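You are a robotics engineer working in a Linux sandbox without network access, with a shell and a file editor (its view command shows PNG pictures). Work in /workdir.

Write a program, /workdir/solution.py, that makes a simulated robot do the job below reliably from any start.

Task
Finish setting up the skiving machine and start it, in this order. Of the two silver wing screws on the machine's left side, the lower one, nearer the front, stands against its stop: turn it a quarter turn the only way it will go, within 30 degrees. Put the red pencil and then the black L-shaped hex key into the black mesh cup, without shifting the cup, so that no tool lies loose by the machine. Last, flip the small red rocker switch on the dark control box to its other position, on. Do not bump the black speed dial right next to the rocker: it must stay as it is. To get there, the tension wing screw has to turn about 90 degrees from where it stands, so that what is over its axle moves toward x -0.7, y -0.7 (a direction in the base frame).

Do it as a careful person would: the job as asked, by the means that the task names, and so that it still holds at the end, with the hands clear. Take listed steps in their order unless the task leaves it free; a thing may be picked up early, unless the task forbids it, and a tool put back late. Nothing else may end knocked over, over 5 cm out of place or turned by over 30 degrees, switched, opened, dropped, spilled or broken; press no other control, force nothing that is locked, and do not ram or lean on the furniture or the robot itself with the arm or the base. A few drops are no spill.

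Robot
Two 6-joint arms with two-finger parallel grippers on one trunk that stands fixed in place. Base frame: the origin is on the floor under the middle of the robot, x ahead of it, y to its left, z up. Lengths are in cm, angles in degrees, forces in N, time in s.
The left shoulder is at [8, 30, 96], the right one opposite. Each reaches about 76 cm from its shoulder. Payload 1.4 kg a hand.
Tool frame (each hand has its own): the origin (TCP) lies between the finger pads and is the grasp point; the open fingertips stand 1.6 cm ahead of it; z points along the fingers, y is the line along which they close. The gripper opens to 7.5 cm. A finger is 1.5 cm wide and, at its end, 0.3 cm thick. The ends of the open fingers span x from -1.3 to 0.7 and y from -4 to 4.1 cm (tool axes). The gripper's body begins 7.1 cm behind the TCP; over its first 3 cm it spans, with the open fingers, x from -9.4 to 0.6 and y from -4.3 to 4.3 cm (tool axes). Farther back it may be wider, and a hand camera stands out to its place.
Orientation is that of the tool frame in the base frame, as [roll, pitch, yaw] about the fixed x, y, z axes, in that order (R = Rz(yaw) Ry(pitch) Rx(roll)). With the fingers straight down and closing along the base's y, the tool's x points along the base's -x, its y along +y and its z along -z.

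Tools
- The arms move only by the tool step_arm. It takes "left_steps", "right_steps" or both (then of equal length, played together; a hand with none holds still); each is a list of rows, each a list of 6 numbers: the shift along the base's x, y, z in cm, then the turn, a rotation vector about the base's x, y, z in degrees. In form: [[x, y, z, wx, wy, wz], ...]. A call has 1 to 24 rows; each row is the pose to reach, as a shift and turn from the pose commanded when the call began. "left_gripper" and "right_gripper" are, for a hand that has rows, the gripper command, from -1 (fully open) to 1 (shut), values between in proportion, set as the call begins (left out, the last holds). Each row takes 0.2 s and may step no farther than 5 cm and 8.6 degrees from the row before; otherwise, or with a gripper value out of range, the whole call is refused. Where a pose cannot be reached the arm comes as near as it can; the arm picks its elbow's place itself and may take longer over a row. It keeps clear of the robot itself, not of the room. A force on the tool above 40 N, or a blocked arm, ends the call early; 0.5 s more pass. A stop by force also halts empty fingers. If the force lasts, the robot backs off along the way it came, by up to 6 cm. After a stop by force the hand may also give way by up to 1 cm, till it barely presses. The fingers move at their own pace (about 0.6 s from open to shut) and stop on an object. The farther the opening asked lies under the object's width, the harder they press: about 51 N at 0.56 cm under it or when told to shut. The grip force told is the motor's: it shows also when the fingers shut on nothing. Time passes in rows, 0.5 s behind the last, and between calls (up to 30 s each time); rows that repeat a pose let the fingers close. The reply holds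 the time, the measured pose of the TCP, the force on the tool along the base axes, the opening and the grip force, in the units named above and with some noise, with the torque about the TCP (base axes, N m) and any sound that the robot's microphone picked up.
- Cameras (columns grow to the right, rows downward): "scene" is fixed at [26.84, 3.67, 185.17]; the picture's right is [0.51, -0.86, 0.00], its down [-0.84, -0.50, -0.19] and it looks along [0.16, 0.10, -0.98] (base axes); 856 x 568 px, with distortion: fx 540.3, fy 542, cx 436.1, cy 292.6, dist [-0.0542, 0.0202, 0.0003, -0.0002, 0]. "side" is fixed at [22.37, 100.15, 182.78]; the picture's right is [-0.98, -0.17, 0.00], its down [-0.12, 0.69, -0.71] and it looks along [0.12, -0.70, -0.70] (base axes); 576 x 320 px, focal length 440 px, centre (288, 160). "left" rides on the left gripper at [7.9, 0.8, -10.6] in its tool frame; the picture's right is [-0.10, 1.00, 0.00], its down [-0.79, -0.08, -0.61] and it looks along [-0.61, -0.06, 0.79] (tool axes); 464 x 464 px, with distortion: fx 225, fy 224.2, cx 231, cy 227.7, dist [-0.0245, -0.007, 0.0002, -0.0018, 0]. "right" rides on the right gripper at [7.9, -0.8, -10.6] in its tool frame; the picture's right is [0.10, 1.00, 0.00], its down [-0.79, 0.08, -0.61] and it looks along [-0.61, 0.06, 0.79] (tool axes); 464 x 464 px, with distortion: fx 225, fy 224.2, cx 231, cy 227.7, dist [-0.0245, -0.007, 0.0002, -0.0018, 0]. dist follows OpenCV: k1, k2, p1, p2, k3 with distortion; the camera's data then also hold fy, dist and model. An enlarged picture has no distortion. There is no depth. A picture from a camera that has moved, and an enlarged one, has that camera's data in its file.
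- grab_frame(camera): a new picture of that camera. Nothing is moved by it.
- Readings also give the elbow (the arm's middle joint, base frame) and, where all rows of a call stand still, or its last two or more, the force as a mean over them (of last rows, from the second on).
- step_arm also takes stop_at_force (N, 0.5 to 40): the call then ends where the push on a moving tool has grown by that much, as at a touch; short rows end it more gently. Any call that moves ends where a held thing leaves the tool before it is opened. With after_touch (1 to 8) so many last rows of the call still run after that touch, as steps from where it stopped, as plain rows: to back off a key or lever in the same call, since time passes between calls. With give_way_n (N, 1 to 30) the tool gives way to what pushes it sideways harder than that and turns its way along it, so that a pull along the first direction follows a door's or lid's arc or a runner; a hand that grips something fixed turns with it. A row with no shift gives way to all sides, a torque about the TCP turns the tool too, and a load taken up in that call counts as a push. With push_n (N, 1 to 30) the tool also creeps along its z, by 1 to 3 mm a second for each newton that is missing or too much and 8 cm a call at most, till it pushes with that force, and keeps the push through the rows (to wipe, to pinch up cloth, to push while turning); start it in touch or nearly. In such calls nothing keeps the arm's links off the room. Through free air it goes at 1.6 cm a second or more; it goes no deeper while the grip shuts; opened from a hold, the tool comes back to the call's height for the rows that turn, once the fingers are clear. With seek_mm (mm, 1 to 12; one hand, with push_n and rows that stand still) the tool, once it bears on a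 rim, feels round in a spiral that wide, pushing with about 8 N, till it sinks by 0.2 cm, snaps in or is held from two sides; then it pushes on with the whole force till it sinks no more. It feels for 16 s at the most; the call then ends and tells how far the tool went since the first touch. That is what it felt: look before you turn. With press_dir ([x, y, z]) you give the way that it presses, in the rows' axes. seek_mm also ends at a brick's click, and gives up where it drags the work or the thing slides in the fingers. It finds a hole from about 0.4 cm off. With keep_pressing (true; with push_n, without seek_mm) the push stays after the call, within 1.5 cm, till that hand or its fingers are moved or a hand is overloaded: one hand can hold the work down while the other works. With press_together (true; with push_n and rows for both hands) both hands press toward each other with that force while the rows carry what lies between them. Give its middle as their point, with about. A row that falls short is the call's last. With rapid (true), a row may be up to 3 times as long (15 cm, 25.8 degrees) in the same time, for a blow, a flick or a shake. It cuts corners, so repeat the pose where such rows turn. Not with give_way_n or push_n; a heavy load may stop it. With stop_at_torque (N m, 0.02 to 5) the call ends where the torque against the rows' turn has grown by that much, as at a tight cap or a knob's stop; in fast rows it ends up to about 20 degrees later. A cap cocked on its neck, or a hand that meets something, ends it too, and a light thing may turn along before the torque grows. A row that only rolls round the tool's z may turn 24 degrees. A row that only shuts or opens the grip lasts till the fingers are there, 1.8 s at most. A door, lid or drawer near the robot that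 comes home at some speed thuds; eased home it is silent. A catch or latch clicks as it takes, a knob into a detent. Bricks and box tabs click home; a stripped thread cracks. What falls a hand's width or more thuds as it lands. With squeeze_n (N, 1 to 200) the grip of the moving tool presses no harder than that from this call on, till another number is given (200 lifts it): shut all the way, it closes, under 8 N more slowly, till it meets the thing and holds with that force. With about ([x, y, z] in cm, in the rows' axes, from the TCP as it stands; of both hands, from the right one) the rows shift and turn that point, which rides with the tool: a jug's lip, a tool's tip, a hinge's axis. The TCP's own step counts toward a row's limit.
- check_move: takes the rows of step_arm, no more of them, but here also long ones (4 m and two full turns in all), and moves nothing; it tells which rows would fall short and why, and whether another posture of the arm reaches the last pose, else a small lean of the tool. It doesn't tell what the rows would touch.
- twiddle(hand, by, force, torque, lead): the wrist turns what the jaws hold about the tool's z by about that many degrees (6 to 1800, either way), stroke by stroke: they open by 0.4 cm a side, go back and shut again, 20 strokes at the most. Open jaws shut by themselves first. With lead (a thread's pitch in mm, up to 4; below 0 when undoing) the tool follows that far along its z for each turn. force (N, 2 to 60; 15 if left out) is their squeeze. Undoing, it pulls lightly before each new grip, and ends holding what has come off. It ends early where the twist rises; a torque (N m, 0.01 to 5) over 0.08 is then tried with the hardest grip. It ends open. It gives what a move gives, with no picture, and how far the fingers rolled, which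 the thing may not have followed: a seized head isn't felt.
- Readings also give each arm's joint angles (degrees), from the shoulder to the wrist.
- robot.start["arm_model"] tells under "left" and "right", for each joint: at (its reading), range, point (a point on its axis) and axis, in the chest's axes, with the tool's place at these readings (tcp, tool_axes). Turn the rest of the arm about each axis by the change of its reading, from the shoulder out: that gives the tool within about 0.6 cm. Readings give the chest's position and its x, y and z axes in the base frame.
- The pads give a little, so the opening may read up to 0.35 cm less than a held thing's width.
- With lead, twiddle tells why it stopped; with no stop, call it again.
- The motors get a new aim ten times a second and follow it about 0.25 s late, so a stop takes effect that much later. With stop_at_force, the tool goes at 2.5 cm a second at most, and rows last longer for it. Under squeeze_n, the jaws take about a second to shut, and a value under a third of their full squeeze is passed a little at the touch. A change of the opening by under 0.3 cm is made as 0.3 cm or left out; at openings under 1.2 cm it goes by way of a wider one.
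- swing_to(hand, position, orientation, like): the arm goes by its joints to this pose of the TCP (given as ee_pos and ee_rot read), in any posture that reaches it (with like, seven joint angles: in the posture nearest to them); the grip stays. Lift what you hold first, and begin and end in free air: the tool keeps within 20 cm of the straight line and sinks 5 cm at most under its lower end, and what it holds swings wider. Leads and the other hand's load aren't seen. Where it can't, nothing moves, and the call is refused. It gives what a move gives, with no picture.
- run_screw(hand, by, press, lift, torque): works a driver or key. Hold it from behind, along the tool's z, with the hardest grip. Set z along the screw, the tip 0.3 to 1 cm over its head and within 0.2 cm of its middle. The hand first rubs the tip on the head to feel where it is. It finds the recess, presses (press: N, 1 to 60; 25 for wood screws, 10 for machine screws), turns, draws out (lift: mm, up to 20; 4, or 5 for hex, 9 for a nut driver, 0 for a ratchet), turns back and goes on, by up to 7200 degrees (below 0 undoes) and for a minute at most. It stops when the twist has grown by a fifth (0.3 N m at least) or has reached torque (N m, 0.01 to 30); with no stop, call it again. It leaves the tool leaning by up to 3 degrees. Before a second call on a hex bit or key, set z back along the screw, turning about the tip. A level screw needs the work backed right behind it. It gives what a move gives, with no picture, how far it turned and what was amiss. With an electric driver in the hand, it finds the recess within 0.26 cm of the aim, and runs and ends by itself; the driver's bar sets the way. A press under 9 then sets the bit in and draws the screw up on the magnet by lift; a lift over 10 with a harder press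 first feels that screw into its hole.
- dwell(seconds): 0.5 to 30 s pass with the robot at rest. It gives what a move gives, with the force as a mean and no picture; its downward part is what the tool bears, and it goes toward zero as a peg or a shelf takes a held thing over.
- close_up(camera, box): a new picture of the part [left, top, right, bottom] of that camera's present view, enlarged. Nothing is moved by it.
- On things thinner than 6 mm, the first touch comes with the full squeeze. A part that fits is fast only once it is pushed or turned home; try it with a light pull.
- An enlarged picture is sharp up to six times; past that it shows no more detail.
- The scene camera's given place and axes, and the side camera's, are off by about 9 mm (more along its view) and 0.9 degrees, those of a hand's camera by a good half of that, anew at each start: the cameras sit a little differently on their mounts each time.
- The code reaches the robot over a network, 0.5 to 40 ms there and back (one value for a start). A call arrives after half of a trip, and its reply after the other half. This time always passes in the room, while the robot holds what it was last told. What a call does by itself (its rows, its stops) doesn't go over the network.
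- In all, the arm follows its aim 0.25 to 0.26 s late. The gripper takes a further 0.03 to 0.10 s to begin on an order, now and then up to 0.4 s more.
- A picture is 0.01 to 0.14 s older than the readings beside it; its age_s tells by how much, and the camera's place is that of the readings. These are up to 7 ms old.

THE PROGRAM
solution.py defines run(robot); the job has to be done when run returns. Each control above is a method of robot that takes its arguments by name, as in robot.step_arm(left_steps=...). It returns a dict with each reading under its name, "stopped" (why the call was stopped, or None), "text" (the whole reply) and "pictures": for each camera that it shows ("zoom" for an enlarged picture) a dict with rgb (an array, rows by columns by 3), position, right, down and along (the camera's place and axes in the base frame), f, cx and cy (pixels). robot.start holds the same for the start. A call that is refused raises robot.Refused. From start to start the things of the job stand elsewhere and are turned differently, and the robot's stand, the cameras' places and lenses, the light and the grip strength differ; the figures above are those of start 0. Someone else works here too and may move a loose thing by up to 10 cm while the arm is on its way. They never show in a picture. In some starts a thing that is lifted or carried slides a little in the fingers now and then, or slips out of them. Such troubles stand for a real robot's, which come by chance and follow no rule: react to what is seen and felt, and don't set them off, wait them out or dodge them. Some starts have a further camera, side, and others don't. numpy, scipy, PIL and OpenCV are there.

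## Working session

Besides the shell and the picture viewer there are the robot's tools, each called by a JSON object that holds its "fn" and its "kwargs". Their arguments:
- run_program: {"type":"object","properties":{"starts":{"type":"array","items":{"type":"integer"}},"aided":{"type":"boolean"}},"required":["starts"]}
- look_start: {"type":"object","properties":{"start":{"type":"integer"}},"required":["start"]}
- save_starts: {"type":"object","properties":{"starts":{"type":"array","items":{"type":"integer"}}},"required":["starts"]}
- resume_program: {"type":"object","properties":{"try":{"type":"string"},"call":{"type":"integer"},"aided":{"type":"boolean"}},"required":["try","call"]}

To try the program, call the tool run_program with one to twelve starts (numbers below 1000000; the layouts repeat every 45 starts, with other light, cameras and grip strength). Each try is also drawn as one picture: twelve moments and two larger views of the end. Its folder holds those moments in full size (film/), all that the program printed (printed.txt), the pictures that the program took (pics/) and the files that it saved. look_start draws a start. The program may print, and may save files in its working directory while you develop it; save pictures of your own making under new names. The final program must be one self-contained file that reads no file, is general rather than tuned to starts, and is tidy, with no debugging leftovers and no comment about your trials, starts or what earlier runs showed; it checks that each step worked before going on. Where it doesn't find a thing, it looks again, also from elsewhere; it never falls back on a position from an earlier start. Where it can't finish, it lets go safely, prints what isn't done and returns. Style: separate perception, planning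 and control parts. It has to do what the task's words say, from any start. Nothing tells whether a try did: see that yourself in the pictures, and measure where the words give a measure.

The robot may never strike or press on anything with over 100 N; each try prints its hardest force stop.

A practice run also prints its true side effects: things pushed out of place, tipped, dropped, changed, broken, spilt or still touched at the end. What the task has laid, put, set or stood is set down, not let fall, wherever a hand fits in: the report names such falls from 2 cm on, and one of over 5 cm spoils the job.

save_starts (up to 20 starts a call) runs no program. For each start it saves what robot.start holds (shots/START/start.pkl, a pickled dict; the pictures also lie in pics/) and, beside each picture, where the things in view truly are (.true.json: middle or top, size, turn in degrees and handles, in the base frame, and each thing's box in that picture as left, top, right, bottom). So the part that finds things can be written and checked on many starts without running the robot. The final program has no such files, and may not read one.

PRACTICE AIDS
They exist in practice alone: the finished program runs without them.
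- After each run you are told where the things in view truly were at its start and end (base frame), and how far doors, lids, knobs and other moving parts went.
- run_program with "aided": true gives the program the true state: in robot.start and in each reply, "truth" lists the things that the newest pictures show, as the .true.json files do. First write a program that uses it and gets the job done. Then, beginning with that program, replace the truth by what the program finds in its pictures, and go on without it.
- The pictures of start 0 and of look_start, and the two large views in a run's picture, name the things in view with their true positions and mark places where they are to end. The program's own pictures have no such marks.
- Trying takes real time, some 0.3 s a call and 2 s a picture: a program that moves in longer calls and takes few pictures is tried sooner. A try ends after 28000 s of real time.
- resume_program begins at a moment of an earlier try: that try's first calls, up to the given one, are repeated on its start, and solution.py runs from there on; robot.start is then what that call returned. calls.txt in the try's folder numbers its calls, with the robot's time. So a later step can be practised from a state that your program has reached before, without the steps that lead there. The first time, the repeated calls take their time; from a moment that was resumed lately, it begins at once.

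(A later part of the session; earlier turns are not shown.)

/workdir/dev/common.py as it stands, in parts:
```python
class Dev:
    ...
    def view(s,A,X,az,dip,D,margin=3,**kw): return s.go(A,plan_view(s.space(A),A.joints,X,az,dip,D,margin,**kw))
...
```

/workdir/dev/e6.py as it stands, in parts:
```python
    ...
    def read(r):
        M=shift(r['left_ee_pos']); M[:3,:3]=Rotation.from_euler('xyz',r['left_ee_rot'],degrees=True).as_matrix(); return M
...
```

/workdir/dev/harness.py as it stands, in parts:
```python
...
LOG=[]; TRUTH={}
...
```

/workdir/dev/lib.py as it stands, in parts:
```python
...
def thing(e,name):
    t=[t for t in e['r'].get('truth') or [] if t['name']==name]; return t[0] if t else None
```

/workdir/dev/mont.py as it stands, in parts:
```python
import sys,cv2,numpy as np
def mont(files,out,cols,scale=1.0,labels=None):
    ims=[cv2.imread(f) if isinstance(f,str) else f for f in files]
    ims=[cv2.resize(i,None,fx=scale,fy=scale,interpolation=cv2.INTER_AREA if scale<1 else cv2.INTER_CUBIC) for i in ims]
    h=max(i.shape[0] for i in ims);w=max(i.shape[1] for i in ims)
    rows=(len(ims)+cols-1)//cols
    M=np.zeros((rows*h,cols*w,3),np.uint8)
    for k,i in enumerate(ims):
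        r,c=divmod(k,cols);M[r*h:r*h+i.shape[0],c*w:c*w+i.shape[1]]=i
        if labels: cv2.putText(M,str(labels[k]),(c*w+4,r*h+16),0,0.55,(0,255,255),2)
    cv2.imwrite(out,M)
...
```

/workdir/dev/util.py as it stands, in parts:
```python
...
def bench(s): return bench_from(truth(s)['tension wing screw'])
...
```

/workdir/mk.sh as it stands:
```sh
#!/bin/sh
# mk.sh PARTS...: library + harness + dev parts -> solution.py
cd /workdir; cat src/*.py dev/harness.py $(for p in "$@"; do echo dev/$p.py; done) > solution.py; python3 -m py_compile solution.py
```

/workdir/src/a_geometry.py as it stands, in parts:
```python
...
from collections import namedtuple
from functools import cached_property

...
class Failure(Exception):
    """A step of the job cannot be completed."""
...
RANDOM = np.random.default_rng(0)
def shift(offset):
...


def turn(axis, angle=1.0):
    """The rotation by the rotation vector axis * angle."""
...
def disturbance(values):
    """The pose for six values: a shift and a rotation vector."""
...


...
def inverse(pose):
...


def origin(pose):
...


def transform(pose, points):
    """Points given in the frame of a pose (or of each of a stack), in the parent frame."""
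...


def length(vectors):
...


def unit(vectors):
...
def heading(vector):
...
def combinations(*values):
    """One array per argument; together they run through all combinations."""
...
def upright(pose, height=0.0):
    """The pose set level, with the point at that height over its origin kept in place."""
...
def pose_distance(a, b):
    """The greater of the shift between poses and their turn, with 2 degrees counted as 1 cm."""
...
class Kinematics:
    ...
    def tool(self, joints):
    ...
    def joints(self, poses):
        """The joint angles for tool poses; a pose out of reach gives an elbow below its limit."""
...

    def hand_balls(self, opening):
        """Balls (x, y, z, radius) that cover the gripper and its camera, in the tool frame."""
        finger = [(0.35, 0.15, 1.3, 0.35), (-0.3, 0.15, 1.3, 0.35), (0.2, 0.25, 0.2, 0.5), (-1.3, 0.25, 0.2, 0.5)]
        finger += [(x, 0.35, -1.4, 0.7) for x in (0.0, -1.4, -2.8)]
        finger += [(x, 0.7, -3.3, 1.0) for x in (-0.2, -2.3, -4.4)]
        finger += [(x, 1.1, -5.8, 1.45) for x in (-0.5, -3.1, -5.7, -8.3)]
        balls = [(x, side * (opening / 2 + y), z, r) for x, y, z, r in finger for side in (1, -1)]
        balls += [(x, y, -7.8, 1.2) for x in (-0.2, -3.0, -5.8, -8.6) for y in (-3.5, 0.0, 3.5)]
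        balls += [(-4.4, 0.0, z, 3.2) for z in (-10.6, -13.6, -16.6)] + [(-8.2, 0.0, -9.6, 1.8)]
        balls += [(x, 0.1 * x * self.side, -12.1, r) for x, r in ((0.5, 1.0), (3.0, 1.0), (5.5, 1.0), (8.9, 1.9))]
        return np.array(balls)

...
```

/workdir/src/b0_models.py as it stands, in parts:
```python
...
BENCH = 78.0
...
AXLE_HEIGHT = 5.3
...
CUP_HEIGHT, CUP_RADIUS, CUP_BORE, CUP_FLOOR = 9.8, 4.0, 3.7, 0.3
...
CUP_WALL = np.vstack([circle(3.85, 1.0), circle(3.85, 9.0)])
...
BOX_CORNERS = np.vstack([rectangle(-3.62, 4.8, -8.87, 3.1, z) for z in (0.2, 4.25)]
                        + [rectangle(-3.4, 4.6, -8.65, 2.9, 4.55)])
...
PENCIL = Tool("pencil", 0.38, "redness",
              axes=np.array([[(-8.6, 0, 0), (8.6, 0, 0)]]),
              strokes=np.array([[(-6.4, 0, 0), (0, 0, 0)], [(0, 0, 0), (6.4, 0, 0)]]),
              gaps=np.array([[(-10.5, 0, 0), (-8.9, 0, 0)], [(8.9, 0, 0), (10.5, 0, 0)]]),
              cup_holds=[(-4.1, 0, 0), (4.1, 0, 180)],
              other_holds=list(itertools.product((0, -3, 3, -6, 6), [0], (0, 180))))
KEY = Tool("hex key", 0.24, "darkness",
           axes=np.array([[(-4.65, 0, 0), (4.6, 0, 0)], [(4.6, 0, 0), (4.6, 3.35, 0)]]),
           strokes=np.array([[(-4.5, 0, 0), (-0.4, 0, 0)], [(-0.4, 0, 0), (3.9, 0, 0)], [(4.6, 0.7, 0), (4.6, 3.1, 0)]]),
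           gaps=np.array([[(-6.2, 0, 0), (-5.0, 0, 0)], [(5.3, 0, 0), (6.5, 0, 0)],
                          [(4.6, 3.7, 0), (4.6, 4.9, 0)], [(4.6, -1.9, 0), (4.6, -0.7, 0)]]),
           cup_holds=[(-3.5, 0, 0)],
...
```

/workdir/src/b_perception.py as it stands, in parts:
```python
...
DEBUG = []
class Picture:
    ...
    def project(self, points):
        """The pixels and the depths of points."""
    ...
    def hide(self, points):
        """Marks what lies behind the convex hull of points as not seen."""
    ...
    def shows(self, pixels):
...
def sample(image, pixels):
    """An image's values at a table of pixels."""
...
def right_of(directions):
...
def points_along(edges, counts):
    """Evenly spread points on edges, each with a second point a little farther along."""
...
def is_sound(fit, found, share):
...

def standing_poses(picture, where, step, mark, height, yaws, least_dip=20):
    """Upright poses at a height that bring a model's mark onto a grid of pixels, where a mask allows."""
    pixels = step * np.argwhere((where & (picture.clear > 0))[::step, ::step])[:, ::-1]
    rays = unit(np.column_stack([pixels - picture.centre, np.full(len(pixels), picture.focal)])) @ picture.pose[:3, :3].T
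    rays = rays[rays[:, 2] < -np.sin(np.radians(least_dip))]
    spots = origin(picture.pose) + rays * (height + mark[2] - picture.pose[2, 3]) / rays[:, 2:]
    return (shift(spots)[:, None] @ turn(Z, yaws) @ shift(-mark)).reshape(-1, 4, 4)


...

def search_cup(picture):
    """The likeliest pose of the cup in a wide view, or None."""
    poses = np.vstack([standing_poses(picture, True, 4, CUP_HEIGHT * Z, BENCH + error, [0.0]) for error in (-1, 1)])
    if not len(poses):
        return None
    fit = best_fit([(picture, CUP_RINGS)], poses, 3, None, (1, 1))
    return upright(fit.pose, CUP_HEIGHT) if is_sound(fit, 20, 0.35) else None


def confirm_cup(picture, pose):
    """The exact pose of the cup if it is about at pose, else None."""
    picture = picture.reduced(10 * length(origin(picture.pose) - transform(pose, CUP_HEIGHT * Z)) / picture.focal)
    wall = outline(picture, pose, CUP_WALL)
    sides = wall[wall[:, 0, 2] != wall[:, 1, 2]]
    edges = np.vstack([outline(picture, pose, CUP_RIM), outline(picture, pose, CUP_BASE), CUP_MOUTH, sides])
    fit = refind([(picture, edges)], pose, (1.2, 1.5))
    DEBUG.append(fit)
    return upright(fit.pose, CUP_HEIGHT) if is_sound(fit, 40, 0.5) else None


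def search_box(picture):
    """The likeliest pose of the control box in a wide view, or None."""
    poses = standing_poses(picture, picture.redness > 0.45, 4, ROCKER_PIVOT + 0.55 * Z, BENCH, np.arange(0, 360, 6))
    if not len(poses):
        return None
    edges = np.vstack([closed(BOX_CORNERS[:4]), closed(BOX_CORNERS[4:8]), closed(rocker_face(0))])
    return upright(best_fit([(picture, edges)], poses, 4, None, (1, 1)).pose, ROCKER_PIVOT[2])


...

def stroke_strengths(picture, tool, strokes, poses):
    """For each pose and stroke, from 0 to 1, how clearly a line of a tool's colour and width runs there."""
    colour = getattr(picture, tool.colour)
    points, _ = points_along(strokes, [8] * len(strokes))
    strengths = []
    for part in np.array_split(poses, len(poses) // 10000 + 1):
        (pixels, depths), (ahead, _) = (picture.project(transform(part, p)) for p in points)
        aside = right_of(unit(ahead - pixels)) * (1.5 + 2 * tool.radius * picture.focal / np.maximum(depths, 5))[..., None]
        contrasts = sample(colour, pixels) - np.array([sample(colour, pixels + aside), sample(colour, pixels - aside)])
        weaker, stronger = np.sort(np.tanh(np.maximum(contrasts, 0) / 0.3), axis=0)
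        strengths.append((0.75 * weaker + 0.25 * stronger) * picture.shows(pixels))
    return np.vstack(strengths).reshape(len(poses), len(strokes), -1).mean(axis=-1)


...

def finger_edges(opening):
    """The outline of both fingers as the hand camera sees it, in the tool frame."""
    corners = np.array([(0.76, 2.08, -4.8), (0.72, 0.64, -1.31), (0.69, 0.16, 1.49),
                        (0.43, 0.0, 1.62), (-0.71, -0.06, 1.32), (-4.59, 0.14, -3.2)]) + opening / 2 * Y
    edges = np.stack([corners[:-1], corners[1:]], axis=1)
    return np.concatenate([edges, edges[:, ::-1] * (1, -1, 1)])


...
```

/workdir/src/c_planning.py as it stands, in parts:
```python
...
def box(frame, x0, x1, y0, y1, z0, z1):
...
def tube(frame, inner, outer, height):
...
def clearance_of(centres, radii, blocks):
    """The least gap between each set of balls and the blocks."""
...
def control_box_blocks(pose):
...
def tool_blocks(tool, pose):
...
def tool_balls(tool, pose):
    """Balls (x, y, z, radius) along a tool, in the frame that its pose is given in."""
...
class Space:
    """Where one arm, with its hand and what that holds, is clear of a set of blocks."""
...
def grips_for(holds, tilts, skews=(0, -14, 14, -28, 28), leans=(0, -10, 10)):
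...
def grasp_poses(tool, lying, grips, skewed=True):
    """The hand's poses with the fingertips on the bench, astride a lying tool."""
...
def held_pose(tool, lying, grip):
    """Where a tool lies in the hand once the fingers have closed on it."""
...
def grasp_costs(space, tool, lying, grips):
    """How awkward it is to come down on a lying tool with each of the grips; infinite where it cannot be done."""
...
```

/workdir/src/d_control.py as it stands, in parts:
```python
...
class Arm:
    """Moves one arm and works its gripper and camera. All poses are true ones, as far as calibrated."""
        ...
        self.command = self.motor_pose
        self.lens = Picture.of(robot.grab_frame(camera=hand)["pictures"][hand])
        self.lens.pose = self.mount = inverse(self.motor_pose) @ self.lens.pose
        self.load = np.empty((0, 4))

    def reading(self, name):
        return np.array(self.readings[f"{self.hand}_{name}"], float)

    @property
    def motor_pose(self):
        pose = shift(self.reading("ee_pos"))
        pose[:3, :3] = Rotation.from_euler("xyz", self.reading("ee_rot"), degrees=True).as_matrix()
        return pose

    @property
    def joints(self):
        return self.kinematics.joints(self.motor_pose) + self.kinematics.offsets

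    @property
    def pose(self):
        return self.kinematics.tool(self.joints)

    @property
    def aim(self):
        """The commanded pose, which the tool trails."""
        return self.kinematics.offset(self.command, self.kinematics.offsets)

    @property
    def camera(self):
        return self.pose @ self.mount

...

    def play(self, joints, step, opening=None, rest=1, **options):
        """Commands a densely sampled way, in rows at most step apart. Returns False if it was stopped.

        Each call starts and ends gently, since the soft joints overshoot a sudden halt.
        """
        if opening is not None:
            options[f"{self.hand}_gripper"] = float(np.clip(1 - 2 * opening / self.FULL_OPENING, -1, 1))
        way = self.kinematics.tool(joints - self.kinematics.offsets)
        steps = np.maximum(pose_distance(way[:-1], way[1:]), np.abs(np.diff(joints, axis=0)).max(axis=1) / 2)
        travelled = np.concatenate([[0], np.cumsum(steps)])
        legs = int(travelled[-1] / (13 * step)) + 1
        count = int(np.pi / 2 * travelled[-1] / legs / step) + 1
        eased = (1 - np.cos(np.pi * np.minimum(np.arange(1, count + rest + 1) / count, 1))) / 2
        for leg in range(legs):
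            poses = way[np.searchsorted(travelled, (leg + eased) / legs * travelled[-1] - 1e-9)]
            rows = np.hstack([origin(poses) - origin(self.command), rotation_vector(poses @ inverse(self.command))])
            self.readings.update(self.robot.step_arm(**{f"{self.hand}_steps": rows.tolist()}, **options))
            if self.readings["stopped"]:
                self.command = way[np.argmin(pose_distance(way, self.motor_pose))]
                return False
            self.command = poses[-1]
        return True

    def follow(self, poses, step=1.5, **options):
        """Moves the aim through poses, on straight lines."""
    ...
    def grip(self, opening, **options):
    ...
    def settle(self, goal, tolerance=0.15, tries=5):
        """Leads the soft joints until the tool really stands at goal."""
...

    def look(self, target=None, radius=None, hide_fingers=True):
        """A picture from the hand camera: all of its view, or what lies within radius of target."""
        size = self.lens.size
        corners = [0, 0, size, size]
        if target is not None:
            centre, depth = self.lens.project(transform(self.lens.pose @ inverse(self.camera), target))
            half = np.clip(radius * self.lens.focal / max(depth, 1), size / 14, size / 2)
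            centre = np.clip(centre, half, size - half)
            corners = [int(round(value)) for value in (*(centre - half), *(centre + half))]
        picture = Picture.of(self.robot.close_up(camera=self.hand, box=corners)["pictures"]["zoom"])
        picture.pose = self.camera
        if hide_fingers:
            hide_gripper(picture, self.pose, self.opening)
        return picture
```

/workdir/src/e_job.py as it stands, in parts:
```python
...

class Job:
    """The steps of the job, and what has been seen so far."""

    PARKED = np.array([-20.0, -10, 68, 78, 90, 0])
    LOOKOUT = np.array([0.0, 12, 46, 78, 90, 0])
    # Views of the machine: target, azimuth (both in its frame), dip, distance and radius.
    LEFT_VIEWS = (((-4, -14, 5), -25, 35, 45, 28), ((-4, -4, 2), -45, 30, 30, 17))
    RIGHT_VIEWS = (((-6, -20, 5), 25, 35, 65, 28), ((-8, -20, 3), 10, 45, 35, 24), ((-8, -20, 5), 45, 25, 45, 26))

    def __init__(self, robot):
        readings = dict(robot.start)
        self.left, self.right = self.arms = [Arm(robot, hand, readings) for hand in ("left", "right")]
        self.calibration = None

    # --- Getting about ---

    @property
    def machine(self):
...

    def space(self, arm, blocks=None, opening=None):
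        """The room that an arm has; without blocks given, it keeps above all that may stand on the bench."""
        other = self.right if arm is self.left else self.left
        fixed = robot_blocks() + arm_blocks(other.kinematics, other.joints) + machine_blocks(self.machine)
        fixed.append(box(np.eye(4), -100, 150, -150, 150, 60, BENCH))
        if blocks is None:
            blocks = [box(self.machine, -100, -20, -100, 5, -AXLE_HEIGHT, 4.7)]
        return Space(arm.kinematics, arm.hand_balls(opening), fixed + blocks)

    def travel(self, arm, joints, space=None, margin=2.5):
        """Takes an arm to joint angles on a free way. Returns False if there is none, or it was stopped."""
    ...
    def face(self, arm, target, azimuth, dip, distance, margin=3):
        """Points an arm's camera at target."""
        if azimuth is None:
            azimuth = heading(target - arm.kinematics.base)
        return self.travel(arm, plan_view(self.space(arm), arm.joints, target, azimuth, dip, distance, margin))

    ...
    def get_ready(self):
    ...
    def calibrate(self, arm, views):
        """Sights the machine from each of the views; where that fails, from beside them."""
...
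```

```bash
cd /workdir; python3 - <<'E'
s=open('src/c_planning.py').read()
s+='''

Handling = namedtuple("Handling", "hand grip lay cost")


def plan_handling(spaces, tool, lying, insertion_cost, places):
    """How to get a lying tool into the cup; the cost is infinite if there is no way.

    Gives the hand, its grip and, where it is better to turn the tool round on the
    bench first, the one of the places to lay it at. insertion_cost(hand, held)
    rates the way into the cup.
    """
    options, handy = [], []
    for (hand, space), tilt in itertools.product(spaces.items(), (30, 20, 10, 0, -10)):
        grips = grips_for(tool.cup_holds, [tilt])
        into_cup = insertion_cost(hand, held_pose(tool, lying, grips[0]))
        costs = grasp_costs(space, tool, lying, grips) + into_cup + ((tilt - 20) / 40) ** 2
        options.append(Handling(hand, grips[np.argmin(costs)], None, costs.min()))
        handy.append((into_cup, hand, grips[0]))
    direct = min(options, key=lambda option: option.cost)
    handy = sorted(handy, key=lambda entry: entry[0])[:4]
    detour = 2.0
    if direct.cost < handy[0][0] + detour or not len(places):
        return direct
    afterwards = np.min([grasp_costs(spaces[hand], tool, places, grip) + cost for cost, hand, grip in handy], axis=0)
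    afterwards = np.minimum(afterwards, 10 + handy[0][0]) + detour + length(origin(places) - origin(lying)) / 30
    grips = grips_for(tool.other_holds, (0, 20, -10, 10, -20, -30))
    for hand, space in spaces.items():
        costs = grasp_costs(space, tool, lying, grips) + (grips[:, 3] / 40) ** 2
        for index in np.argsort(costs)[:6]:
            totals = costs[index] + afterwards + grasp_costs(space, tool, places, grips[index] * (1, 1, 1, 1, 0, 1))
            options.append(Handling(hand, grips[index], places[np.argmin(totals)], totals.min()))
    return min(options, key=lambda option: option.cost)


def free_places(machine, tool, lying, blocks):
    """Poses for a tool on the open front part of the bench, well away from the blocks."""
    spots = transform(machine, RANDOM.uniform((-48, -50, -AXLE_HEIGHT), (-33, 0, -AXLE_HEIGHT), (300, 3)))
    places = shift(spots + tool.radius * Z) @ turn(Z, RANDOM.uniform(0, 360, 300)) @ shift(-origin(lying)) @ lying
    balls = tool_balls(tool, np.eye(4))
    return places[clearance_of(transform(places, balls[:, :3]), balls[:, 3], blocks) > 4]
'''
open('src/c_planning.py','w').write(s)

s=open('src/b_perception.py').read()
s=s.replace('''def standing_poses(picture, where, step, mark, height, yaws, least_dip=20):''','''def in_front(machine, poses):
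    """Those of the poses that lie on the stretch of bench in front of the machine."""
    local = origin(inverse(machine) @ poses)
    return poses[(local[:, 0] > -64) & (local[:, 0] < -16) & (local[:, 1] > -80) & (local[:, 1] < 35)]


def standing_poses(picture, where, step, mark, height, yaws, least_dip=20):''')
s=s.replace('''def search_cup(picture):''','''def search_cup(picture, machine):''').replace('''    poses = np.vstack([standing_poses(picture, True, 4, CUP_HEIGHT * Z, BENCH + error, [0.0]) for error in (-1, 1)])
''','''    poses = np.vstack([standing_poses(picture, True, 4, CUP_HEIGHT * Z, BENCH + error, [0.0]) for error in (-1, 1)])
    poses = in_front(machine, poses)
''').replace("def search_box(picture):","def search_box(picture, machine):").replace('''np.arange(0, 360, 6))
''','''np.arange(0, 360, 6))
    poses = in_front(machine, poses)
''')
a=s.index('def stroke_strengths'); b=s.index('def finger_edges')
s=s[:a]+'''def stroke_strengths(picture, tool, strokes, poses, unseen=0.0):
    """For each pose, from 0 to 1, how clearly lines of a tool's colour and width run along the strokes."""
    colour = getattr(picture, tool.colour)
    points, _ = points_along(strokes, [8] * len(strokes))
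    strengths = []
    for part in np.array_split(poses, len(poses) // 10000 + 1):
        (pixels, depths), (ahead, _) = (picture.project(transform(part, p)) for p in points)
        aside = right_of(unit(ahead - pixels)) * (1.5 + 2 * tool.radius * picture.focal / np.maximum(depths, 5))[..., None]
        contrasts = sample(colour, pixels) - np.array([sample(colour, pixels + aside), sample(colour, pixels - aside)])
        weaker, stronger = np.sort(np.tanh(np.maximum(contrasts, 0) / 0.3), axis=0)
        strengths.append(np.where(picture.shows(pixels), 0.75 * weaker + 0.25 * stronger, unseen))
    return np.vstack(strengths).mean(axis=-1)


def match_tool(picture, tool, poses, unseen=0.0):
    """Homes in on a lying tool from candidate poses. Gives the best pose and its score."""
    def rate(poses):
        return (stroke_strengths(picture, tool, tool.strokes, poses, unseen)
                - 0.5 * stroke_strengths(picture, tool, tool.gaps, poses))

    for scale in (1, 0.5, 0.25):
        leaders = poses[np.argsort(-rate(poses))[:40]]
        changes = disturbance(RANDOM.normal(size=(50 * len(leaders), 6)) * (0.8, 0.2, 0, 0, 0, 2) * scale)
        poses = np.repeat(leaders, 50, axis=0) @ changes
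    scores = rate(poses)
    DEBUG.append(scores.max())
    return poses[scores.argmax()], scores.max()


def search_tool(tool, picture, machine):
    """The likeliest pose of a lying tool in a wide view, or None."""
    thin = cv2.morphologyEx(getattr(picture, tool.colour), cv2.MORPH_TOPHAT, np.ones((21, 21))) > 0.3
    poses = standing_poses(picture, thin, 2, 0 * Z, BENCH + tool.radius, np.arange(0, 180, 4), least_dip=25)
    poses = in_front(machine, poses)
    if not len(poses):
        return None
    poses = poses[np.argsort(-stroke_strengths(picture, tool, tool.axes[:1] * 0.7, poses))[:4000]]
    pose, score = match_tool(picture, tool, np.vstack([poses @ flip for flip in (np.eye(4), *turn(np.eye(3), 180))]))
    return pose if score > 0.6 else None


def confirm_tool(tool, picture, pose):
    """The exact pose of a tool if it lies about at pose, else None."""
    nearby = pose @ disturbance(RANDOM.normal(size=(4000, 6)) * (1.0, 1.0, 0, 0, 0, 3))
    pose, score = match_tool(picture, tool, nearby, unseen=0.6)
    return pose if score > 0.76 else None


def find_leaning_pencil(picture, cup):
    """The pose of the pencil if it stands in the cup, leaning on its rim, else None."""
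    foot_side, across = combinations(np.arange(0, 360, 4), np.arange(-140, 141, 10))
    reach = CUP_BORE - PENCIL.radius
    feet = transform(turn(Z, foot_side), (reach, 0, CUP_FLOOR + 0.2))
    ways = transform(turn(Z, foot_side + 180 + across), (reach, 0, CUP_HEIGHT)) - feet
    poses = (cup @ shift(feet) @ turn(Z, heading(ways)) @ turn(Y, -np.degrees(np.arcsin(unit(ways)[:, 2])))
             @ shift(PENCIL.axes[0, 1]))
    scores = (stroke_strengths(picture, PENCIL, PENCIL.strokes, poses)
              - 0.5 * stroke_strengths(picture, PENCIL, PENCIL.gaps, poses))
    DEBUG.append(scores.max())
    return poses[scores.argmax()] if scores.max() > 0.55 else None


'''+s[b:]
s=s.replace("return upright(fit.pose, CUP_HEIGHT) if is_sound(fit, 40, 0.5) else None","return shift(origin(upright(fit.pose, CUP_HEIGHT))) if is_sound(fit, 40, 0.5) else None")
open('src/b_perception.py','w').write(s)

s=open('src/a_geometry.py').read()
s=s.replace("from functools import cached_property","from functools import cached_property, partial")
open('src/a_geometry.py','w').write(s)

s=open('src/d_control.py').read()
s=s.replace('''    def look(self''','''    def touch(self, goal, force):
        """Leads the tool slowly toward goal until it meets something. Returns whether it did."""
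        aim = shift(origin(goal) - origin(self.pose)) @ self.aim
        return not self.follow([aim], step=0.7, stop_at_force=force)

    def look(self''')
open('src/d_control.py','w').write(s)

s=open('src/e_job.py').read()
s=s.replace('''        self.calibration = None
''','''        self.calibration = None
        self.seen = {}  # the last known poses of things, by name
        self.leaning = None  # the pencil's pose in the cup
''')
s=s.replace('''        if blocks is None:
            blocks = [box(self.machine, -100, -20, -100, 5, -AXLE_HEIGHT, 4.7)]
''','''        if blocks is None:
            blocks = [box(self.machine, -100, -20, -100, 5, -AXLE_HEIGHT, 4.7), *self.cup_contents()]
''')
s=s.replace('''    def space(self''','''    @property
    def cup(self):
        return self.seen[CUP.name]

    def cup_contents(self):
        return [] if self.leaning is None else tool_blocks(PENCIL, self.leaning)

    def standing_things(self):
        return [tube(self.cup, CUP_BORE, CUP_RADIUS, CUP_HEIGHT), *self.cup_contents(),
                *control_box_blocks(self.seen[CONTROL_BOX.name])]

    def nearest_arm(self, point):
        return min(self.arms, key=lambda arm: length(point - arm.kinematics.base))

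    def space(self''',1)
s=s.replace('''        if azimuth is None:
            azimuth = heading(target - arm.kinematics.base)
''','')
s=s.replace('''class Job:''','''# How a thing is searched for and confirmed, the height of its middle, and a radius that takes it in.
Thing = namedtuple("Thing", "name search confirm height radius")
CUP = Thing("cup", search_cup, confirm_cup, 6, 10)
CONTROL_BOX = Thing("control box", search_box, confirm_box, 3, 12)


def lying(tool):
    return Thing(tool.name, partial(search_tool, tool), partial(confirm_tool, tool), 0, np.abs(tool.gaps).max() + 3)


class Job:''')
s+='''
    # --- Finding the loose things ---

    SEARCH_SPOTS = ((-42, -10), (-25, -10), (-42, -35), (-25, -50), (-45, 20), (-45, -60))

    def spot(self, arm, thing, expected=None):
        """Looks for a thing from where the arm is: where it is expected, else in all of the view."""
        def look(*where):
            picture = arm.look(*where)
            if thing.name == KEY.name:
                picture.hide(transform(self.cup, CUP_WALL * (1.2, 1.2, 1.15) - Z))
                picture.hide(transform(self.seen[CONTROL_BOX.name], BOX_CORNERS))
            return picture

        for is_search in (False, True):
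            pose = thing.search(look(), self.machine) if is_search else expected
            if pose is not None:
                pose = thing.confirm(look(origin(pose) + thing.height * Z, thing.radius), pose)
            if pose is not None:
                self.seen[thing.name] = pose
                return pose
        return None

    def inspect(self, thing, arm=None):
        """Looks from close by at where a thing was last seen, and follows it if it has moved. Gives the arm, or None."""
        sides = [0, 50, -50]
        for _ in range(6):
            expected = self.seen[thing.name]
            target = origin(expected) + thing.height * Z
            looker = arm or self.nearest_arm(target)
            if self.face(looker, target, heading(target - looker.kinematics.base) + sides[0], 62, 24):
                pose = self.spot(looker, thing, expected)
                if pose is not None and length(origin(pose) - origin(expected)) < 2.5:
                    return looker
                if pose is not None:
                    continue
            sides.pop(0)
            if not sides:
                break
        return None

    def locate(self, thing):
        """Finds a thing, if need be by searching the bench from several sides. Gives the arm that sees it."""
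        arm = thing.name in self.seen and self.inspect(thing)
        for aside, (x, y) in itertools.product((0, 50, -50), self.SEARCH_SPOTS):
            if arm:
                break
            target = transform(self.machine, (x, y, -AXLE_HEIGHT))
            looker = self.nearest_arm(target)
            if self.face(looker, target, heading(target - looker.kinematics.base) + aside, 62, 36):
                arm = self.spot(looker, thing) is not None and self.inspect(thing)
        if not arm:
            raise Failure(f"the {thing.name} is nowhere to be seen")
        return arm

    def check_cup(self):
        """Finds the cup, and the pencil if that is in it."""
        arm = self.locate(CUP)
        self.leaning = find_leaning_pencil(arm.look(origin(self.cup) + 8 * Z, 11), self.cup)

    # --- Putting the tools away ---

    PICKING_OPENING, RELEASE_OPENING, HOVER = 3.2, 2.4, 11

    def plan_insertion(self, arm, tool, held):
        """The pencil is to lean across the arm's way and away from the rocker, which leaves room for what follows."""
        across = unit(np.cross(Z, origin(self.cup) - self.nearest_arm(origin(self.cup)).kinematics.base))
        away = np.sign(across @ (origin(self.cup) - origin(self.seen[CONTROL_BOX.name])))
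        space = self.space(arm, self.standing_things(), self.RELEASE_OPENING, loaded=False)
        return plan_insertion(space, self.cup, self.cup_contents(), tool_balls(tool, held), 15 * away * across * (tool is PENCIL))

    def plan_handling(self, tool):
        def insertion_cost(arm, held):
            insertion = self.plan_insertion(arm, tool, held)
            return insertion.cost if insertion else np.inf

        pose, blocks = self.seen[tool.name], self.standing_things()
        spaces = {arm: self.space(arm, blocks, self.PICKING_OPENING) for arm in self.arms}
        return plan_handling(spaces, tool, pose, insertion_cost, free_places(self.machine, tool, pose, blocks))

    def come_down(self, arm, pose):
        """Lowers the fingertips onto the bench at pose."""
        arm.follow([shift(2.5 * Z) @ pose])
        arm.settle(shift(2 * Z) @ pose, tolerance=0.25)
        for _ in range(3):
            arm.touch(shift(-1.5 * Z) @ pose, 6)
            if arm.pose[2, 3] < pose[2, 3] + 1.0:
                return True
        return False

    def pick_up(self, arm, tool, grip):
        """Takes a tool off the bench. Gives its pose in the hand, or None if the hand comes up empty."""
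        def over(height):
            return shift(height * Z) @ grasp_poses(tool, self.seen[tool.name], grip)

        def is_in_place():
            expected = self.seen[tool.name]
            pose = self.spot(arm, lying(tool), expected)
            space = self.space(arm, self.standing_things(), self.PICKING_OPENING)
            return pose is not None and pose_distance(pose, expected) < 4 and grasp_costs(space, tool, pose, grip[None]) < np.inf

        if not (self.travel(arm, arm.kinematics.joints(over(self.HOVER))) and is_in_place()):
            return None
        arm.follow([over(4.5)], opening=self.PICKING_OPENING)
        if is_in_place() and self.come_down(arm, over(0)):
            arm.grip(0, squeeze_n=40)
        held = held_pose(tool, self.seen[tool.name], grip)
        arm.load = tool_balls(tool, held)
        arm.follow([shift(self.HOVER * Z) @ arm.aim])
        return held if self.holds(arm, tool) else None

    def holds(self, arm, tool):
        """Whether the fingers are shut on a tool; if not, they are opened."""
        if tool.radius * 0.6 < arm.opening < tool.radius * 2 + 0.3:
            return True
        arm.load = np.empty((0, 4))
        arm.grip(arm.FULL_OPENING)
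        return False

    def let_go(self, arm, back):
        """Opens the fingers a little, and draws them back and up."""
        arm.grip(self.RELEASE_OPENING)
        arm.load = np.empty((0, 4))
        drawn = shift(back * Z) @ arm.aim @ shift(-back * Z)
        arm.follow([drawn, shift(max(BENCH + 16 - drawn[2, 3], 3) * Z) @ drawn])
        arm.grip(arm.FULL_OPENING)

    def lay_down(self, arm, tool, held, place):
        pose = place @ inverse(held)
        if self.travel(arm, arm.kinematics.joints(shift(self.HOVER * Z) @ pose)) and self.holds(arm, tool):
            self.come_down(arm, pose)
            self.seen[tool.name] = place
            self.let_go(arm, 0.5)

    def insert(self, arm, tool, held):
        """Lowers a held tool into the cup and lets it go there. Returns whether it got that far."""
        for _ in range(5):
            insertion = self.plan_insertion(arm, tool, held)
            if insertion is None or not self.holds(arm, tool):
                return False
            relative = inverse(self.cup) @ insertion.pose

            def over(height):
                return self.cup @ shift(height * Z) @ relative

            def is_in_place(tolerance):
                expected = self.cup
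                pose = self.spot(arm, CUP, expected)
                return pose is not None and length(origin(pose) - origin(expected)) < tolerance

            back = -10 * unit(insertion.pose[:3, 2] * (1, 1, 0))
            if not self.travel(arm, arm.kinematics.joints(shift(back) @ over(insertion.rise))) or not is_in_place(3):
                continue
            if not (arm.follow([over(insertion.rise)]) and arm.settle(over(insertion.rise), tolerance=0.3)):
                continue
            arm.follow([shift(-5 * Z) @ arm.aim], step=1)
            if is_in_place(1.5) and arm.settle(over(insertion.rise - 5.5), tolerance=0.3):
                arm.follow([shift(origin(over(0)) - origin(arm.pose)) @ arm.aim], step=1)
                arm.settle(over(0), tolerance=0.3, tries=2)
                if self.holds(arm, tool):
                    self.let_go(arm, 3)
                    return True
            arm.follow([shift((over(insertion.rise)[2, 3] - arm.pose[2, 3]) * Z) @ arm.aim])
        return False

    def put_away(self, tool):
        for _ in range(6):
            self.locate(lying(tool))
            self.check_cup()
            plan = self.plan_handling(tool)
            if plan.cost == np.inf:
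                raise Failure(f"neither hand can take the {tool.name} to the cup")
            held = self.pick_up(plan.hand, tool, plan.grip)
            if held is None:
                continue
            if plan.lay is not None:
                self.lay_down(plan.hand, tool, held, plan.lay)
            elif self.insert(plan.hand, tool, held):
                return
        raise Failure(f"the {tool.name} does not get into the cup")
'''
s=s.replace("def space(self, arm, blocks=None, opening=None):","def space(self, arm, blocks=None, opening=None, loaded=True):")
s=s.replace("return Space(arm.kinematics, arm.hand_balls(opening), fixed + blocks)","""balls = arm.kinematics.hand_balls(arm.opening if opening is None else opening)
        return Space(arm.kinematics, np.vstack([balls, arm.load]) if loaded else balls, fixed + blocks)""")
open('src/e_job.py','w').write(s)
s=open('src/d_control.py').read()
a=s.index('    def hand_balls'); b=s.index('    def play')
s=s[:a]+s[b:]
open('src/d_control.py','w').write(s)
E
grep -n "arm_blocks(other" src/e_job.py
```

```text
56:        fixed = robot_blocks() + arm_blocks(other.kinematics, other.joints) + machine_blocks(self.machine)
```

```bash
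cd /workdir; sed -i 's/arm_blocks(other.kinematics, other.joints)/arm_blocks(other.kinematics, self.PARKED)/' src/e_job.py
cat >> dev/harness.py <<'E'
TRACE=open('trace.txt','w'); DEPTH=[0]
def say(*a): print(len(LOG),' '*DEPTH[0],*a,file=TRACE,flush=True)
def brief(v):
    if isinstance(v,np.ndarray) and v.shape==(4,4): return f'<{origin(v).round(1)} {heading(v[:3,0]):.0f}>'
    if isinstance(v,np.ndarray): return str(v.round(1))
    if isinstance(v,Arm): return v.hand[0].upper()
    if isinstance(v,Fit): return f'{v.found}/{v.share:.2f}'
    if hasattr(v,'name'): return v.name
    if isinstance(v,(tuple,list)): return '('+' '.join(map(brief,v))+')'
    if isinstance(v,(float,np.floating)): return f'{v:.2f}'
    return str(v)[:30]
def traced(cls,name,extra=None,enter=False):
    f=getattr(cls,name)
    def g(self,*a,**k):
        if enter: say('>',name,*map(brief,a))
        DEPTH[0]+=1; n=len(DEBUG)
        try: r=f(self,*a,**k)
        finally: DEPTH[0]-=1
        say(name,*(() if enter else map(brief,a[:2])),'=',brief(r),extra(self,a,r,n) if extra else ''); return r
    setattr(cls,name,g)
def tr(name):
    t=TRUTH.get({'cup':'pen pot','control box':'skiver switch'}.get(name,name)); return t and f"T{t['centre']} {t.get('yaw')} {t.get('tilt')}"
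def armstate(A): return f"{brief(A.pose)} aim-{(origin(A.aim)-origin(A.pose)).round(1)} w{A.opening} F{A.reading('force')} {(A.readings['stopped'] or '')[:60]}"
traced(Job,'spot',lambda s,a,r,n:f'{brief(DEBUG[n:])} {tr(a[1].name)}')
traced(Job,'check_cup',lambda s,a,r,n:f"{brief(DEBUG[-1])} {brief(s.leaning)} {tr('pencil')}")
traced(Job,'plan_handling'); traced(Job,'come_down',lambda s,a,r,n:armstate(a[0])); traced(Job,'holds',lambda s,a,r,n:armstate(a[0]))
traced(Arm,'touch',lambda s,a,r,n:armstate(s))
for n in ('pick_up','insert','lay_down','put_away'): traced(Job,n,enter=True)
_play=Arm.play
def play(self,*a,**k):
    r=_play(self,*a,**k)
    if not r and 'stop_at_force' not in k: say('STOP',self.readings['stopped'][:150],armstate(self))
    return r
Arm.play=play
_travel=Job.travel
def travel(self,arm,joints,*a,**k):
    r=_travel(self,arm,joints,*a,**k)
    if not r: say('no travel',brief(arm),brief(joints))
    return r
Job.travel=travel
E
cat > dev/f1.py <<'E'
def main(robot):
    J=Job(robot); J.get_ready(); J.calibrate(J.right,J.RIGHT_VIEWS); LOG.append(dict(kind='M',M=J.machine,tag='M'))
    _let=Job.let_go
    def let_go(self,arm,back):
        robot.tag=f'rel{len(LOG)}'; arm.look(); robot.tag=''; say('release',armstate(arm),tr('pencil'),tr('hex key'),tr('cup')); _let(self,arm,back)
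    Job.let_go=let_go
    _holds=Job.holds
    def holds(self,arm,tool):
        robot.tag=f'hold{len(LOG)}'; arm.look(); robot.tag=''; say(tr(tool.name)); return _holds(self,arm,tool)
    Job.holds=holds
    try:
        J.locate(CONTROL_BOX); J.locate(CUP)
        J.put_away(PENCIL); J.put_away(KEY); J.check_cup()
    except Failure as f: print(f)
E
./mk.sh f1
```

```text
(no output)
```

{"fn": "run_program", "kwargs": {"starts": [3], "aided": true}}

```text
start 3: the program ran to its end; ended at 375 s after 224 calls; force stops 0; side effects: none; picture: runs/015_start3/film.png
truly, at the start (base frame, cm): tension wing screw middle [75.9, 14.5, 83.3], turned to -180.0 degrees (shut -180.0, open 180.0); pencil middle [36.5, 12.6, 78.4], turned 80.0 degrees; pen pot middle [46.4, -26.7, 82.9], turned -143.0 degrees; hex key middle [25.2, -13.9, 78.2], turned 94.0 degrees; skiver switch middle [53.2, -32.3, 83.1], turned to 9.0 degrees (shut 9.0, open -9.0); speed dial middle [53.0, -37.4, 83.4], turned to -45.0 degrees (shut -45.0, open 45.0); brown leather middle [46.4, 27.8, 78.4], turned to -0.0 degrees (shut 0.0, open 80.0); tan leather pocket middle [49.5, 28.0, 78.4], turned -86.0 degrees; brown leather middle [52.5, 28.2, 78.4], turned to -0.0 degrees (shut 0.0, open 80.0); brown leather middle [56.5, 28.9, 78.4], turned to -0.0 degrees (shut 0.0, open 80.0); chestnut trial strip middle [51.0, 17.5, 78.1], turned -94.0 degrees; chestnut leather pocket middle [59.5, 28.5, 78.4], turned -97.0 degrees; chestnut leather offcut middle [58.1, -20.0, 78.1], turned -140.0 degrees; brown leather middle [62.5, 28.1, 78.4], turned to -0.0 degrees (shut 0.0, open 80.0); roller tilt knob middle [60.9, 12.3, 82.9], turned to 0.0 degrees (shut -180.0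, open 180.0); brown leather middle [66.5, 27.5, 78.4], turned to 0.0 degrees (shut 0.0, open 80.0)
truly, at the end (base frame, cm): tension wing screw middle [75.9, 14.5, 83.3], turned to -180.0 degrees (shut -180.0, open 180.0); pencil middle [30.2, 23.5, 78.4], turned -9.0 degrees; pen pot middle [46.4, -26.7, 82.9], turned -143.0 degrees; hex key middle [25.2, -13.9, 78.2], turned 94.0 degrees; skiver switch middle [53.2, -32.3, 83.1], turned to 9.0 degrees (shut 9.0, open -9.0); speed dial middle [53.0, -37.4, 83.4], turned to -45.0 degrees (shut -45.0, open 45.0); brown leather middle [46.4, 27.8, 78.4], turned to -0.0 degrees (shut 0.0, open 80.0); tan leather pocket middle [49.5, 28.0, 78.4], turned -86.0 degrees; chestnut trial strip middle [51.0, 17.5, 78.1], turned -94.0 degrees; brown leather middle [52.5, 28.2, 78.4], turned to -0.0 degrees (shut 0.0, open 80.0); brown leather middle [56.5, 28.9, 78.4], turned to -0.0 degrees (shut 0.0, open 80.0); chestnut leather pocket middle [59.5, 28.5, 78.4], turned -97.0 degrees; tan leather offcut middle [56.6, 8.0, 78.1], turned -60.0 degrees; roller tilt knob middle [60.9, 12.3, 82.9], turned to 0.0 degrees (shut -180.0, open 180.0); roller height knob middle [61.2, 12.3, 80.1], turned to 0.0 degrees (shut -180.0, open 180.0); brown leather middle [62.5, 28.1, 78.4], turned to -0.0 degrees (shut 0.0, open 80.0)
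truly, parts that move: tension wing screw turns from -180 (shut) to 180 (open) degrees: -180 at the start, -180 to -180 on the way, -180 at the end; skiver switch turns from 9 (shut) to -9 (open) degrees: 9 at the start, 9 to 9 on the way, 9 at the end; speed dial turns from -45 (shut) to 45 (open) degrees: -45 at the start, -45 to -45 on the way, -45 at the end; brown leather turns from 0 (shut) to 80 (open) degrees: -0 at the start, -0 to -0 on the way, -0 at the end; brown leather turns from 0 (shut) to 80 (open) degrees: -0 at the start, -0 to -0 on the way, -0 at the end; brown leather turns from 0 (shut) to 80 (open) degrees: -0 at the start, -0 to -0 on the way, -0 at the end; brown leather turns from 0 (shut) to 80 (open) degrees: -0 at the start, -0 to -0 on the way, -0 at the end; roller tilt knob turns from -180 (shut) to 180 (open) degrees: 0 at the start, 0 to 0 on the way, 0 at the end
the pencil does not get into the cup
```

```bash
cd /workdir; cat runs/015_start3/trace.txt | cut -c1-220; python3 dev/lib.py 015_start3 4 0.7
```

```text
38  spot L control box = None (11/0.14) T[53.2, -32.3, 83.1] None None
41  spot L control box = None (25/0.40) T[53.2, -32.3, 83.1] None None
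45  spot R control box = None (16/0.25) T[53.2, -32.3, 83.1] None None
48  spot R control box = <[ 54.2 -32.4  77.6] 1> (45/0.56) T[53.2, -32.3, 83.1] None None
50  spot R control box = <[ 54.  -32.1  78.1] 1> (44/0.52) T[53.2, -32.3, 83.1] None None
53  spot L cup = None () T[46.4, -26.7, 82.9] -143.0 0
55  spot L cup = None () T[46.4, -26.7, 82.9] -143.0 0
59  spot R cup = <[ 47.5 -26.1  77.7] 0> (50/0.82) T[46.4, -26.7, 82.9] -143.0 0
61  spot R cup = <[ 47.1 -26.7  77.9] 0> (70/0.76) T[46.4, -26.7, 82.9] -143.0 0
61  > put_away pencil
65   spot L pencil = <[37.2 12.4 78.4] -99> (0.92 1.00) T[36.5, 12.6, 78.4] 80.0 0
67   spot L pencil = <[37.2 12.2 78.4] -99> (1.00) T[36.5, 12.6, 78.4] 80.0 0
70    spot R cup = <[ 47.  -26.5  78. ] 0> (72/0.78) T[46.4, -26.7, 82.9] -143.0 0
71   check_cup = None 0.19 None T[36.5, 12.6, 78.4] 80.0 0
71   plan_handling pencil = (L [-4.1  0.   0.  20.   0.   0. ] None 0.01) 
71   > pick_up L pencil [-4.1  0.   0.  20.   0.   0. ]
74    spot L pencil = <[37.  12.7 78.4] -100> (0.98) T[36.5, 12.6, 78.4] 80.0 0
76    spot L pencil = <[37.2 13.1 78.4] -100> (0.98) T[36.5, 12.6, 78.4] 80.0 0
79     touch <[38.  17.6 77.9] -100> 6 = True <[37.9 17.6 79.7] -99> aim-[-0.1  0.  -0.3] w3.24 F[-0.3  0.4 -0.3] stopped in row 7 (left hand): the force on the tool changed 
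79    come_down L <[38.  17.6 79.4] -100> = True <[37.9 17.6 79.7] -99> aim-[-0.1  0.  -0.3] w3.24 F[-0.3  0.4 -0.3] stopped in row 7 (left hand): the force on the tool changed 
82    T[36.4, 12.6, 88.7] 81.0 1
82    holds L pencil = True <[38.  17.7 90.1] -99> aim-[-0.2 -0.   0.3] w0.6 F[ 3.5  0.3 -1.8] 
82   pick_up = <[4.  0.  2.5] 0> 
82   > insert L pencil <[4.  0.  2.5] 0>
83    T[36.4, 12.6, 88.7] 81.0 1
83    holds L pencil = True <[38.  17.7 90.1] -99> aim-[-0.2 -0.   0.3] w0.6 F[ 3.5  0.3 -1.8] 
87    spot L cup = None (5/0.42) T[46.4, -26.7, 82.9] -143.0 0
88    T[38.3, -21.2, 98.6] 100.0 98
88    holds L pencil = True <[ 37.4 -19.7 104.1] -154> aim-[-0.3  0.1 -1. ] w0.6 F[ 0.8 -0.2  1.6] 
92    spot L cup = None (3/0.75) T[46.4, -26.7, 82.9] -143.0 0
93    T[39.0, -19.1, 98.5] 103.0 101
93    holds L pencil = True <[ 38.6 -17.2 103.9] -169> aim-[-0.2  0.1 -0.8] w0.6 F[-0.3 -0.5  1.3] 
97    spot L cup = None (16/0.52) T[46.4, -26.7, 82.9] -143.0 0
98    T[36.1, -22.9, 98.1] 100.0 95
98    holds L pencil = True <[ 35.3 -21.4 103.5] -148> aim-[ 0.1  0.1 -0.5] w0.6 F[-1.4  5.4 -1.6] 
102    spot L cup = None (14/0.21) T[46.4, -26.7, 82.9] -143.0 0
103    T[42.1, -17.0, 97.1] 89.0 103
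103    holds L pencil = True <[ 42.5 -14.7 102.4] 171> aim-[-0.3  0.1  0.5] w0.6 F[ 2.3 -3.4  0.8] 
106    spot L cup = None (9/0.41) T[46.4, -26.7, 82.9] -143.0 0
106   insert = False 
111   spot L pencil = <[37.8 10.9 78.4] -145> (0.19 0.92 0.92) T[34.2, 15.8, 92.8] 41.0 19
114    spot R cup = <[ 47.1 -26.6  78. ] 0> (71/0.77) T[46.4, -26.7, 82.9] -143.0 0
115   check_cup = None 0.20 None T[32.0, 38.8, 114.2] 22.0 65
115   plan_handling pencil = (L [  4.1   0.  180.   20.    0.    0. ] None 0.01) 
115   > pick_up L pencil [  4.1   0.  180.   20.    0.    0. ]
119    spot L pencil = <[39.8 12.7 78.4] -144> (0.97) T[37.7, 11.5, 88.9] -144.0 21
121    spot L pencil = <[38.4 11.3 78.4] -145> (0.97) T[37.8, 11.6, 78.4] -144.0 18
124     touch <[34.7  8.7 77.9] 35> 6 = True <[34.6  8.8 79.9] 35> aim-[-0.3 -0.1 -0. ] w3.15 F[-0.1 -1.1 -0.8] stopped in row 6 (left hand): the force on the tool changed 
124    come_down L <[34.7  8.7 79.4] 35> = True <[34.6  8.8 79.9] 35> aim-[-0.3 -0.1 -0. ] w3.15 F[-0.1 -1.1 -0.8] stopped in row 6 (left hand): the force on the tool changed 
126    STOP stopped in row 10 (left hand): the held thing left the tool; the commanded pose is now the measured one <[34.4  9.1 88.8] 34> aim-[-0.1 -0.4 -0.2] w0.0 F[ 0.3  0.2 -1.9] stopped in row 10 (left hand): the hel
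127    T[35.7, 11.0, 78.4] -148.0 36
128    holds L pencil = False <[34.4  9.1 88.7] 35> aim-[-0.2 -0.4 -0.2] w7.5 F[0.4 0.2 0.3] 
128   pick_up = None 
131   spot L pencil = <[36.9 10.6 78.4] -147> (0.97) T[35.7, 11.0, 78.4] -148.0 36
134    spot R cup = <[ 47.  -26.5  77.9] 0> (68/0.74) T[46.4, -26.7, 82.9] -143.0 0
135   check_cup = None 0.20 None T[35.7, 11.0, 78.4] -148.0 36
135   plan_handling pencil = (L [  4.1   0.  180.   20.    0.    0. ] None 0.00) 
135   > pick_up L pencil [  4.1   0.  180.   20.    0.    0. ]
139    spot L pencil = <[36.3 10.6 78.4] -147> (0.99) T[35.7, 11.0, 78.4] -148.0 36
141    spot L pencil = <[36.1 10.5 78.4] -147> (0.99) T[35.7, 11.0, 78.4] -148.0 36
144     touch <[32.2  8.  77.9] 33> 6 = True <[32.2  8.1 80. ] 33> aim-[-0.3 -0.3  0.5] w3.18 F[ 1.3 -2.5 -0.8] stopped in row 6 (left hand): the force on the tool changed 
144    come_down L <[32.2  8.  79.4] 33> = True <[32.2  8.1 80. ] 33> aim-[-0.3 -0.3  0.5] w3.18 F[ 1.3 -2.5 -0.8] stopped in row 6 (left hand): the force on the tool changed 
147    T[35.4, 11.3, 88.0] -147.0 21
147    holds L pencil = True <[32.1  8.4 90.5] 33> aim-[-0.1 -0.6  1. ] w0.54 F[ 0.  -0.3 -1.7] 
147   pick_up = <[4.  0.  2.5] -180> 
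147   > insert L pencil <[4.  0.  2.5] -180>
148    T[35.4, 11.3, 88.0] -147.0 21
148    holds L pencil = True <[32.1  8.4 90.5] 33> aim-[-0.1 -0.6  1. ] w0.54 F[ 0.  -0.3 -1.7] 
153    spot L cup = None (9/0.60) T[46.4, -26.7, 82.9] -143.0 0
154    T[39.9, -19.7, 98.2] 113.0 102
154    holds L pencil = True <[ 38.8 -17.4 103.1] -162> aim-[-0.1 -0.5 -0.2] w0.54 F[-0.1 -1.1  2.6] 
158    spot L cup = None (8/0.24) T[46.4, -26.7, 82.9] -143.0 0
159    T[41.6, -16.9, 98.1] 105.0 110
159    holds L pencil = True <[ 41.4 -13.8 102.6] 179> aim-[-0.1 -0.4  0.1] w0.54 F[ 0.  -0.4  2. ] 
163    spot L cup = None (11/0.46) T[46.4, -26.7, 82.9] -143.0 0
164    T[38.0, -22.5, 98.0] 131.0 99
164    holds L pencil = True <[ 36.1 -21.3 103. ] -149> aim-[-0.3 -0.6  0.1] w0.54 F[-1.4  6.1 -1.5] 
168    spot L cup = None (3/0.13) T[46.4, -26.7, 82.9] -143.0 0
169    T[47.2, -16.3, 98.6] 86.0 112
169    holds L pencil = True <[ 48.4 -12.9 102.9] 72> aim-[-0.1 -0.3 -0.1] w0.54 F[-0.6 -0.3  1.4] 
173    spot L cup = None (13/0.35) T[46.4, -26.7, 82.9] -143.0 0
173   insert = False 
179   spot L pencil = <[36.6  8.1 78.4] -123> (0.56 0.98 0.98) T[34.9, 13.2, 90.8] 60.0 9
181   spot L pencil = <[36.2  5.9 78.4] -142> (0.81) T[35.1, 11.6, 91.3] 37.0 10
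184    spot R cup = <[ 47.  -26.5  78. ] 0> (66/0.73) T[46.4, -26.7, 82.9] -143.0 0
185   check_cup = None 0.19 None T[32.7, 39.6, 113.3] 23.0 72
185   plan_handling pencil = (L [  4.1   0.  180.   20.    0.    0. ] None 0.01) 
185   > pick_up L pencil [  4.1   0.  180.   20.    0.    0. ]
189    spot L pencil = <[39.4  9.2 78.4] -142> (0.96) T[35.9, 6.8, 87.7] -142.0 21
189   pick_up = None 
191   spot L pencil = <[39.6 11.8 78.4] -146> (0.95) T[34.9, 11.2, 90.3] -147.0 29
193   spot L pencil = <[39.5 14.5 78.4] -130> (0.94) T[37.1, 12.1, 90.3] -128.0 24
195   spot L pencil = <[40.  18.  78.4] -139> (0.93) T[34.9, 16.6, 90.1] -139.0 32
199   spot L pencil = <[39.2 22.  78.4] -115> (0.56 0.97 0.99) T[36.0, 22.0, 88.9] -121.0 41
204   spot L pencil = <[37.3 21.9 78.4] 156> (0.06 0.99 0.99) T[34.2, 23.9, 86.5] -18.0 44
207    spot R cup = <[ 47.1 -26.6  78. ] 0> (67/0.74) T[46.4, -26.7, 82.9] -143.0 0
208   check_cup = None 0.18 None T[32.8, 39.6, 113.3] 22.0 72
208   plan_handling pencil = (L [ 6.  0.  0. 20.  0.  0.] <[33.4 13.3 78.6] 127> 2.67) 
208   > pick_up L pencil [ 6.  0.  0. 20.  0.  0.]
211    spot L pencil = <[32.1 23.9 78.4] 158> (0.84) T[27.9, 26.1, 87.8] -23.0 21
211   pick_up = None 
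213   spot L pencil = <[30.1 23.3 78.4] 170> (0.99) T[27.7, 24.4, 85.9] -3.0 42
216    spot R cup = <[ 47.  -26.5  78. ] 0> (67/0.74) T[46.4, -26.7, 82.9] -143.0 0
217   check_cup = None 0.19 None T[32.5, 39.7, 113.5] 23.0 72
217   plan_handling pencil = (L [-4.1  0.   0.  20.   0.   0. ] None 0.26) 
217   > pick_up L pencil [-4.1  0.   0.  20.   0.   0. ]
220    spot L pencil = <[26.3 23.6 78.4] 170> (0.98) T[30.1, 23.6, 87.8] -9.0 21
222    spot L pencil = <[30.9 23.5 78.4] 173> (0.97) T[30.2, 23.5, 78.4] -9.0 18
224    T[30.2, 23.5, 78.4] -9.0 18
225    holds L pencil = False <[30.9 23.3 94.1] 170> aim-[-0.1 -0.5  0.9] w7.5 F[-1.1  1.  -1. ] 
225   pick_up = None 
```

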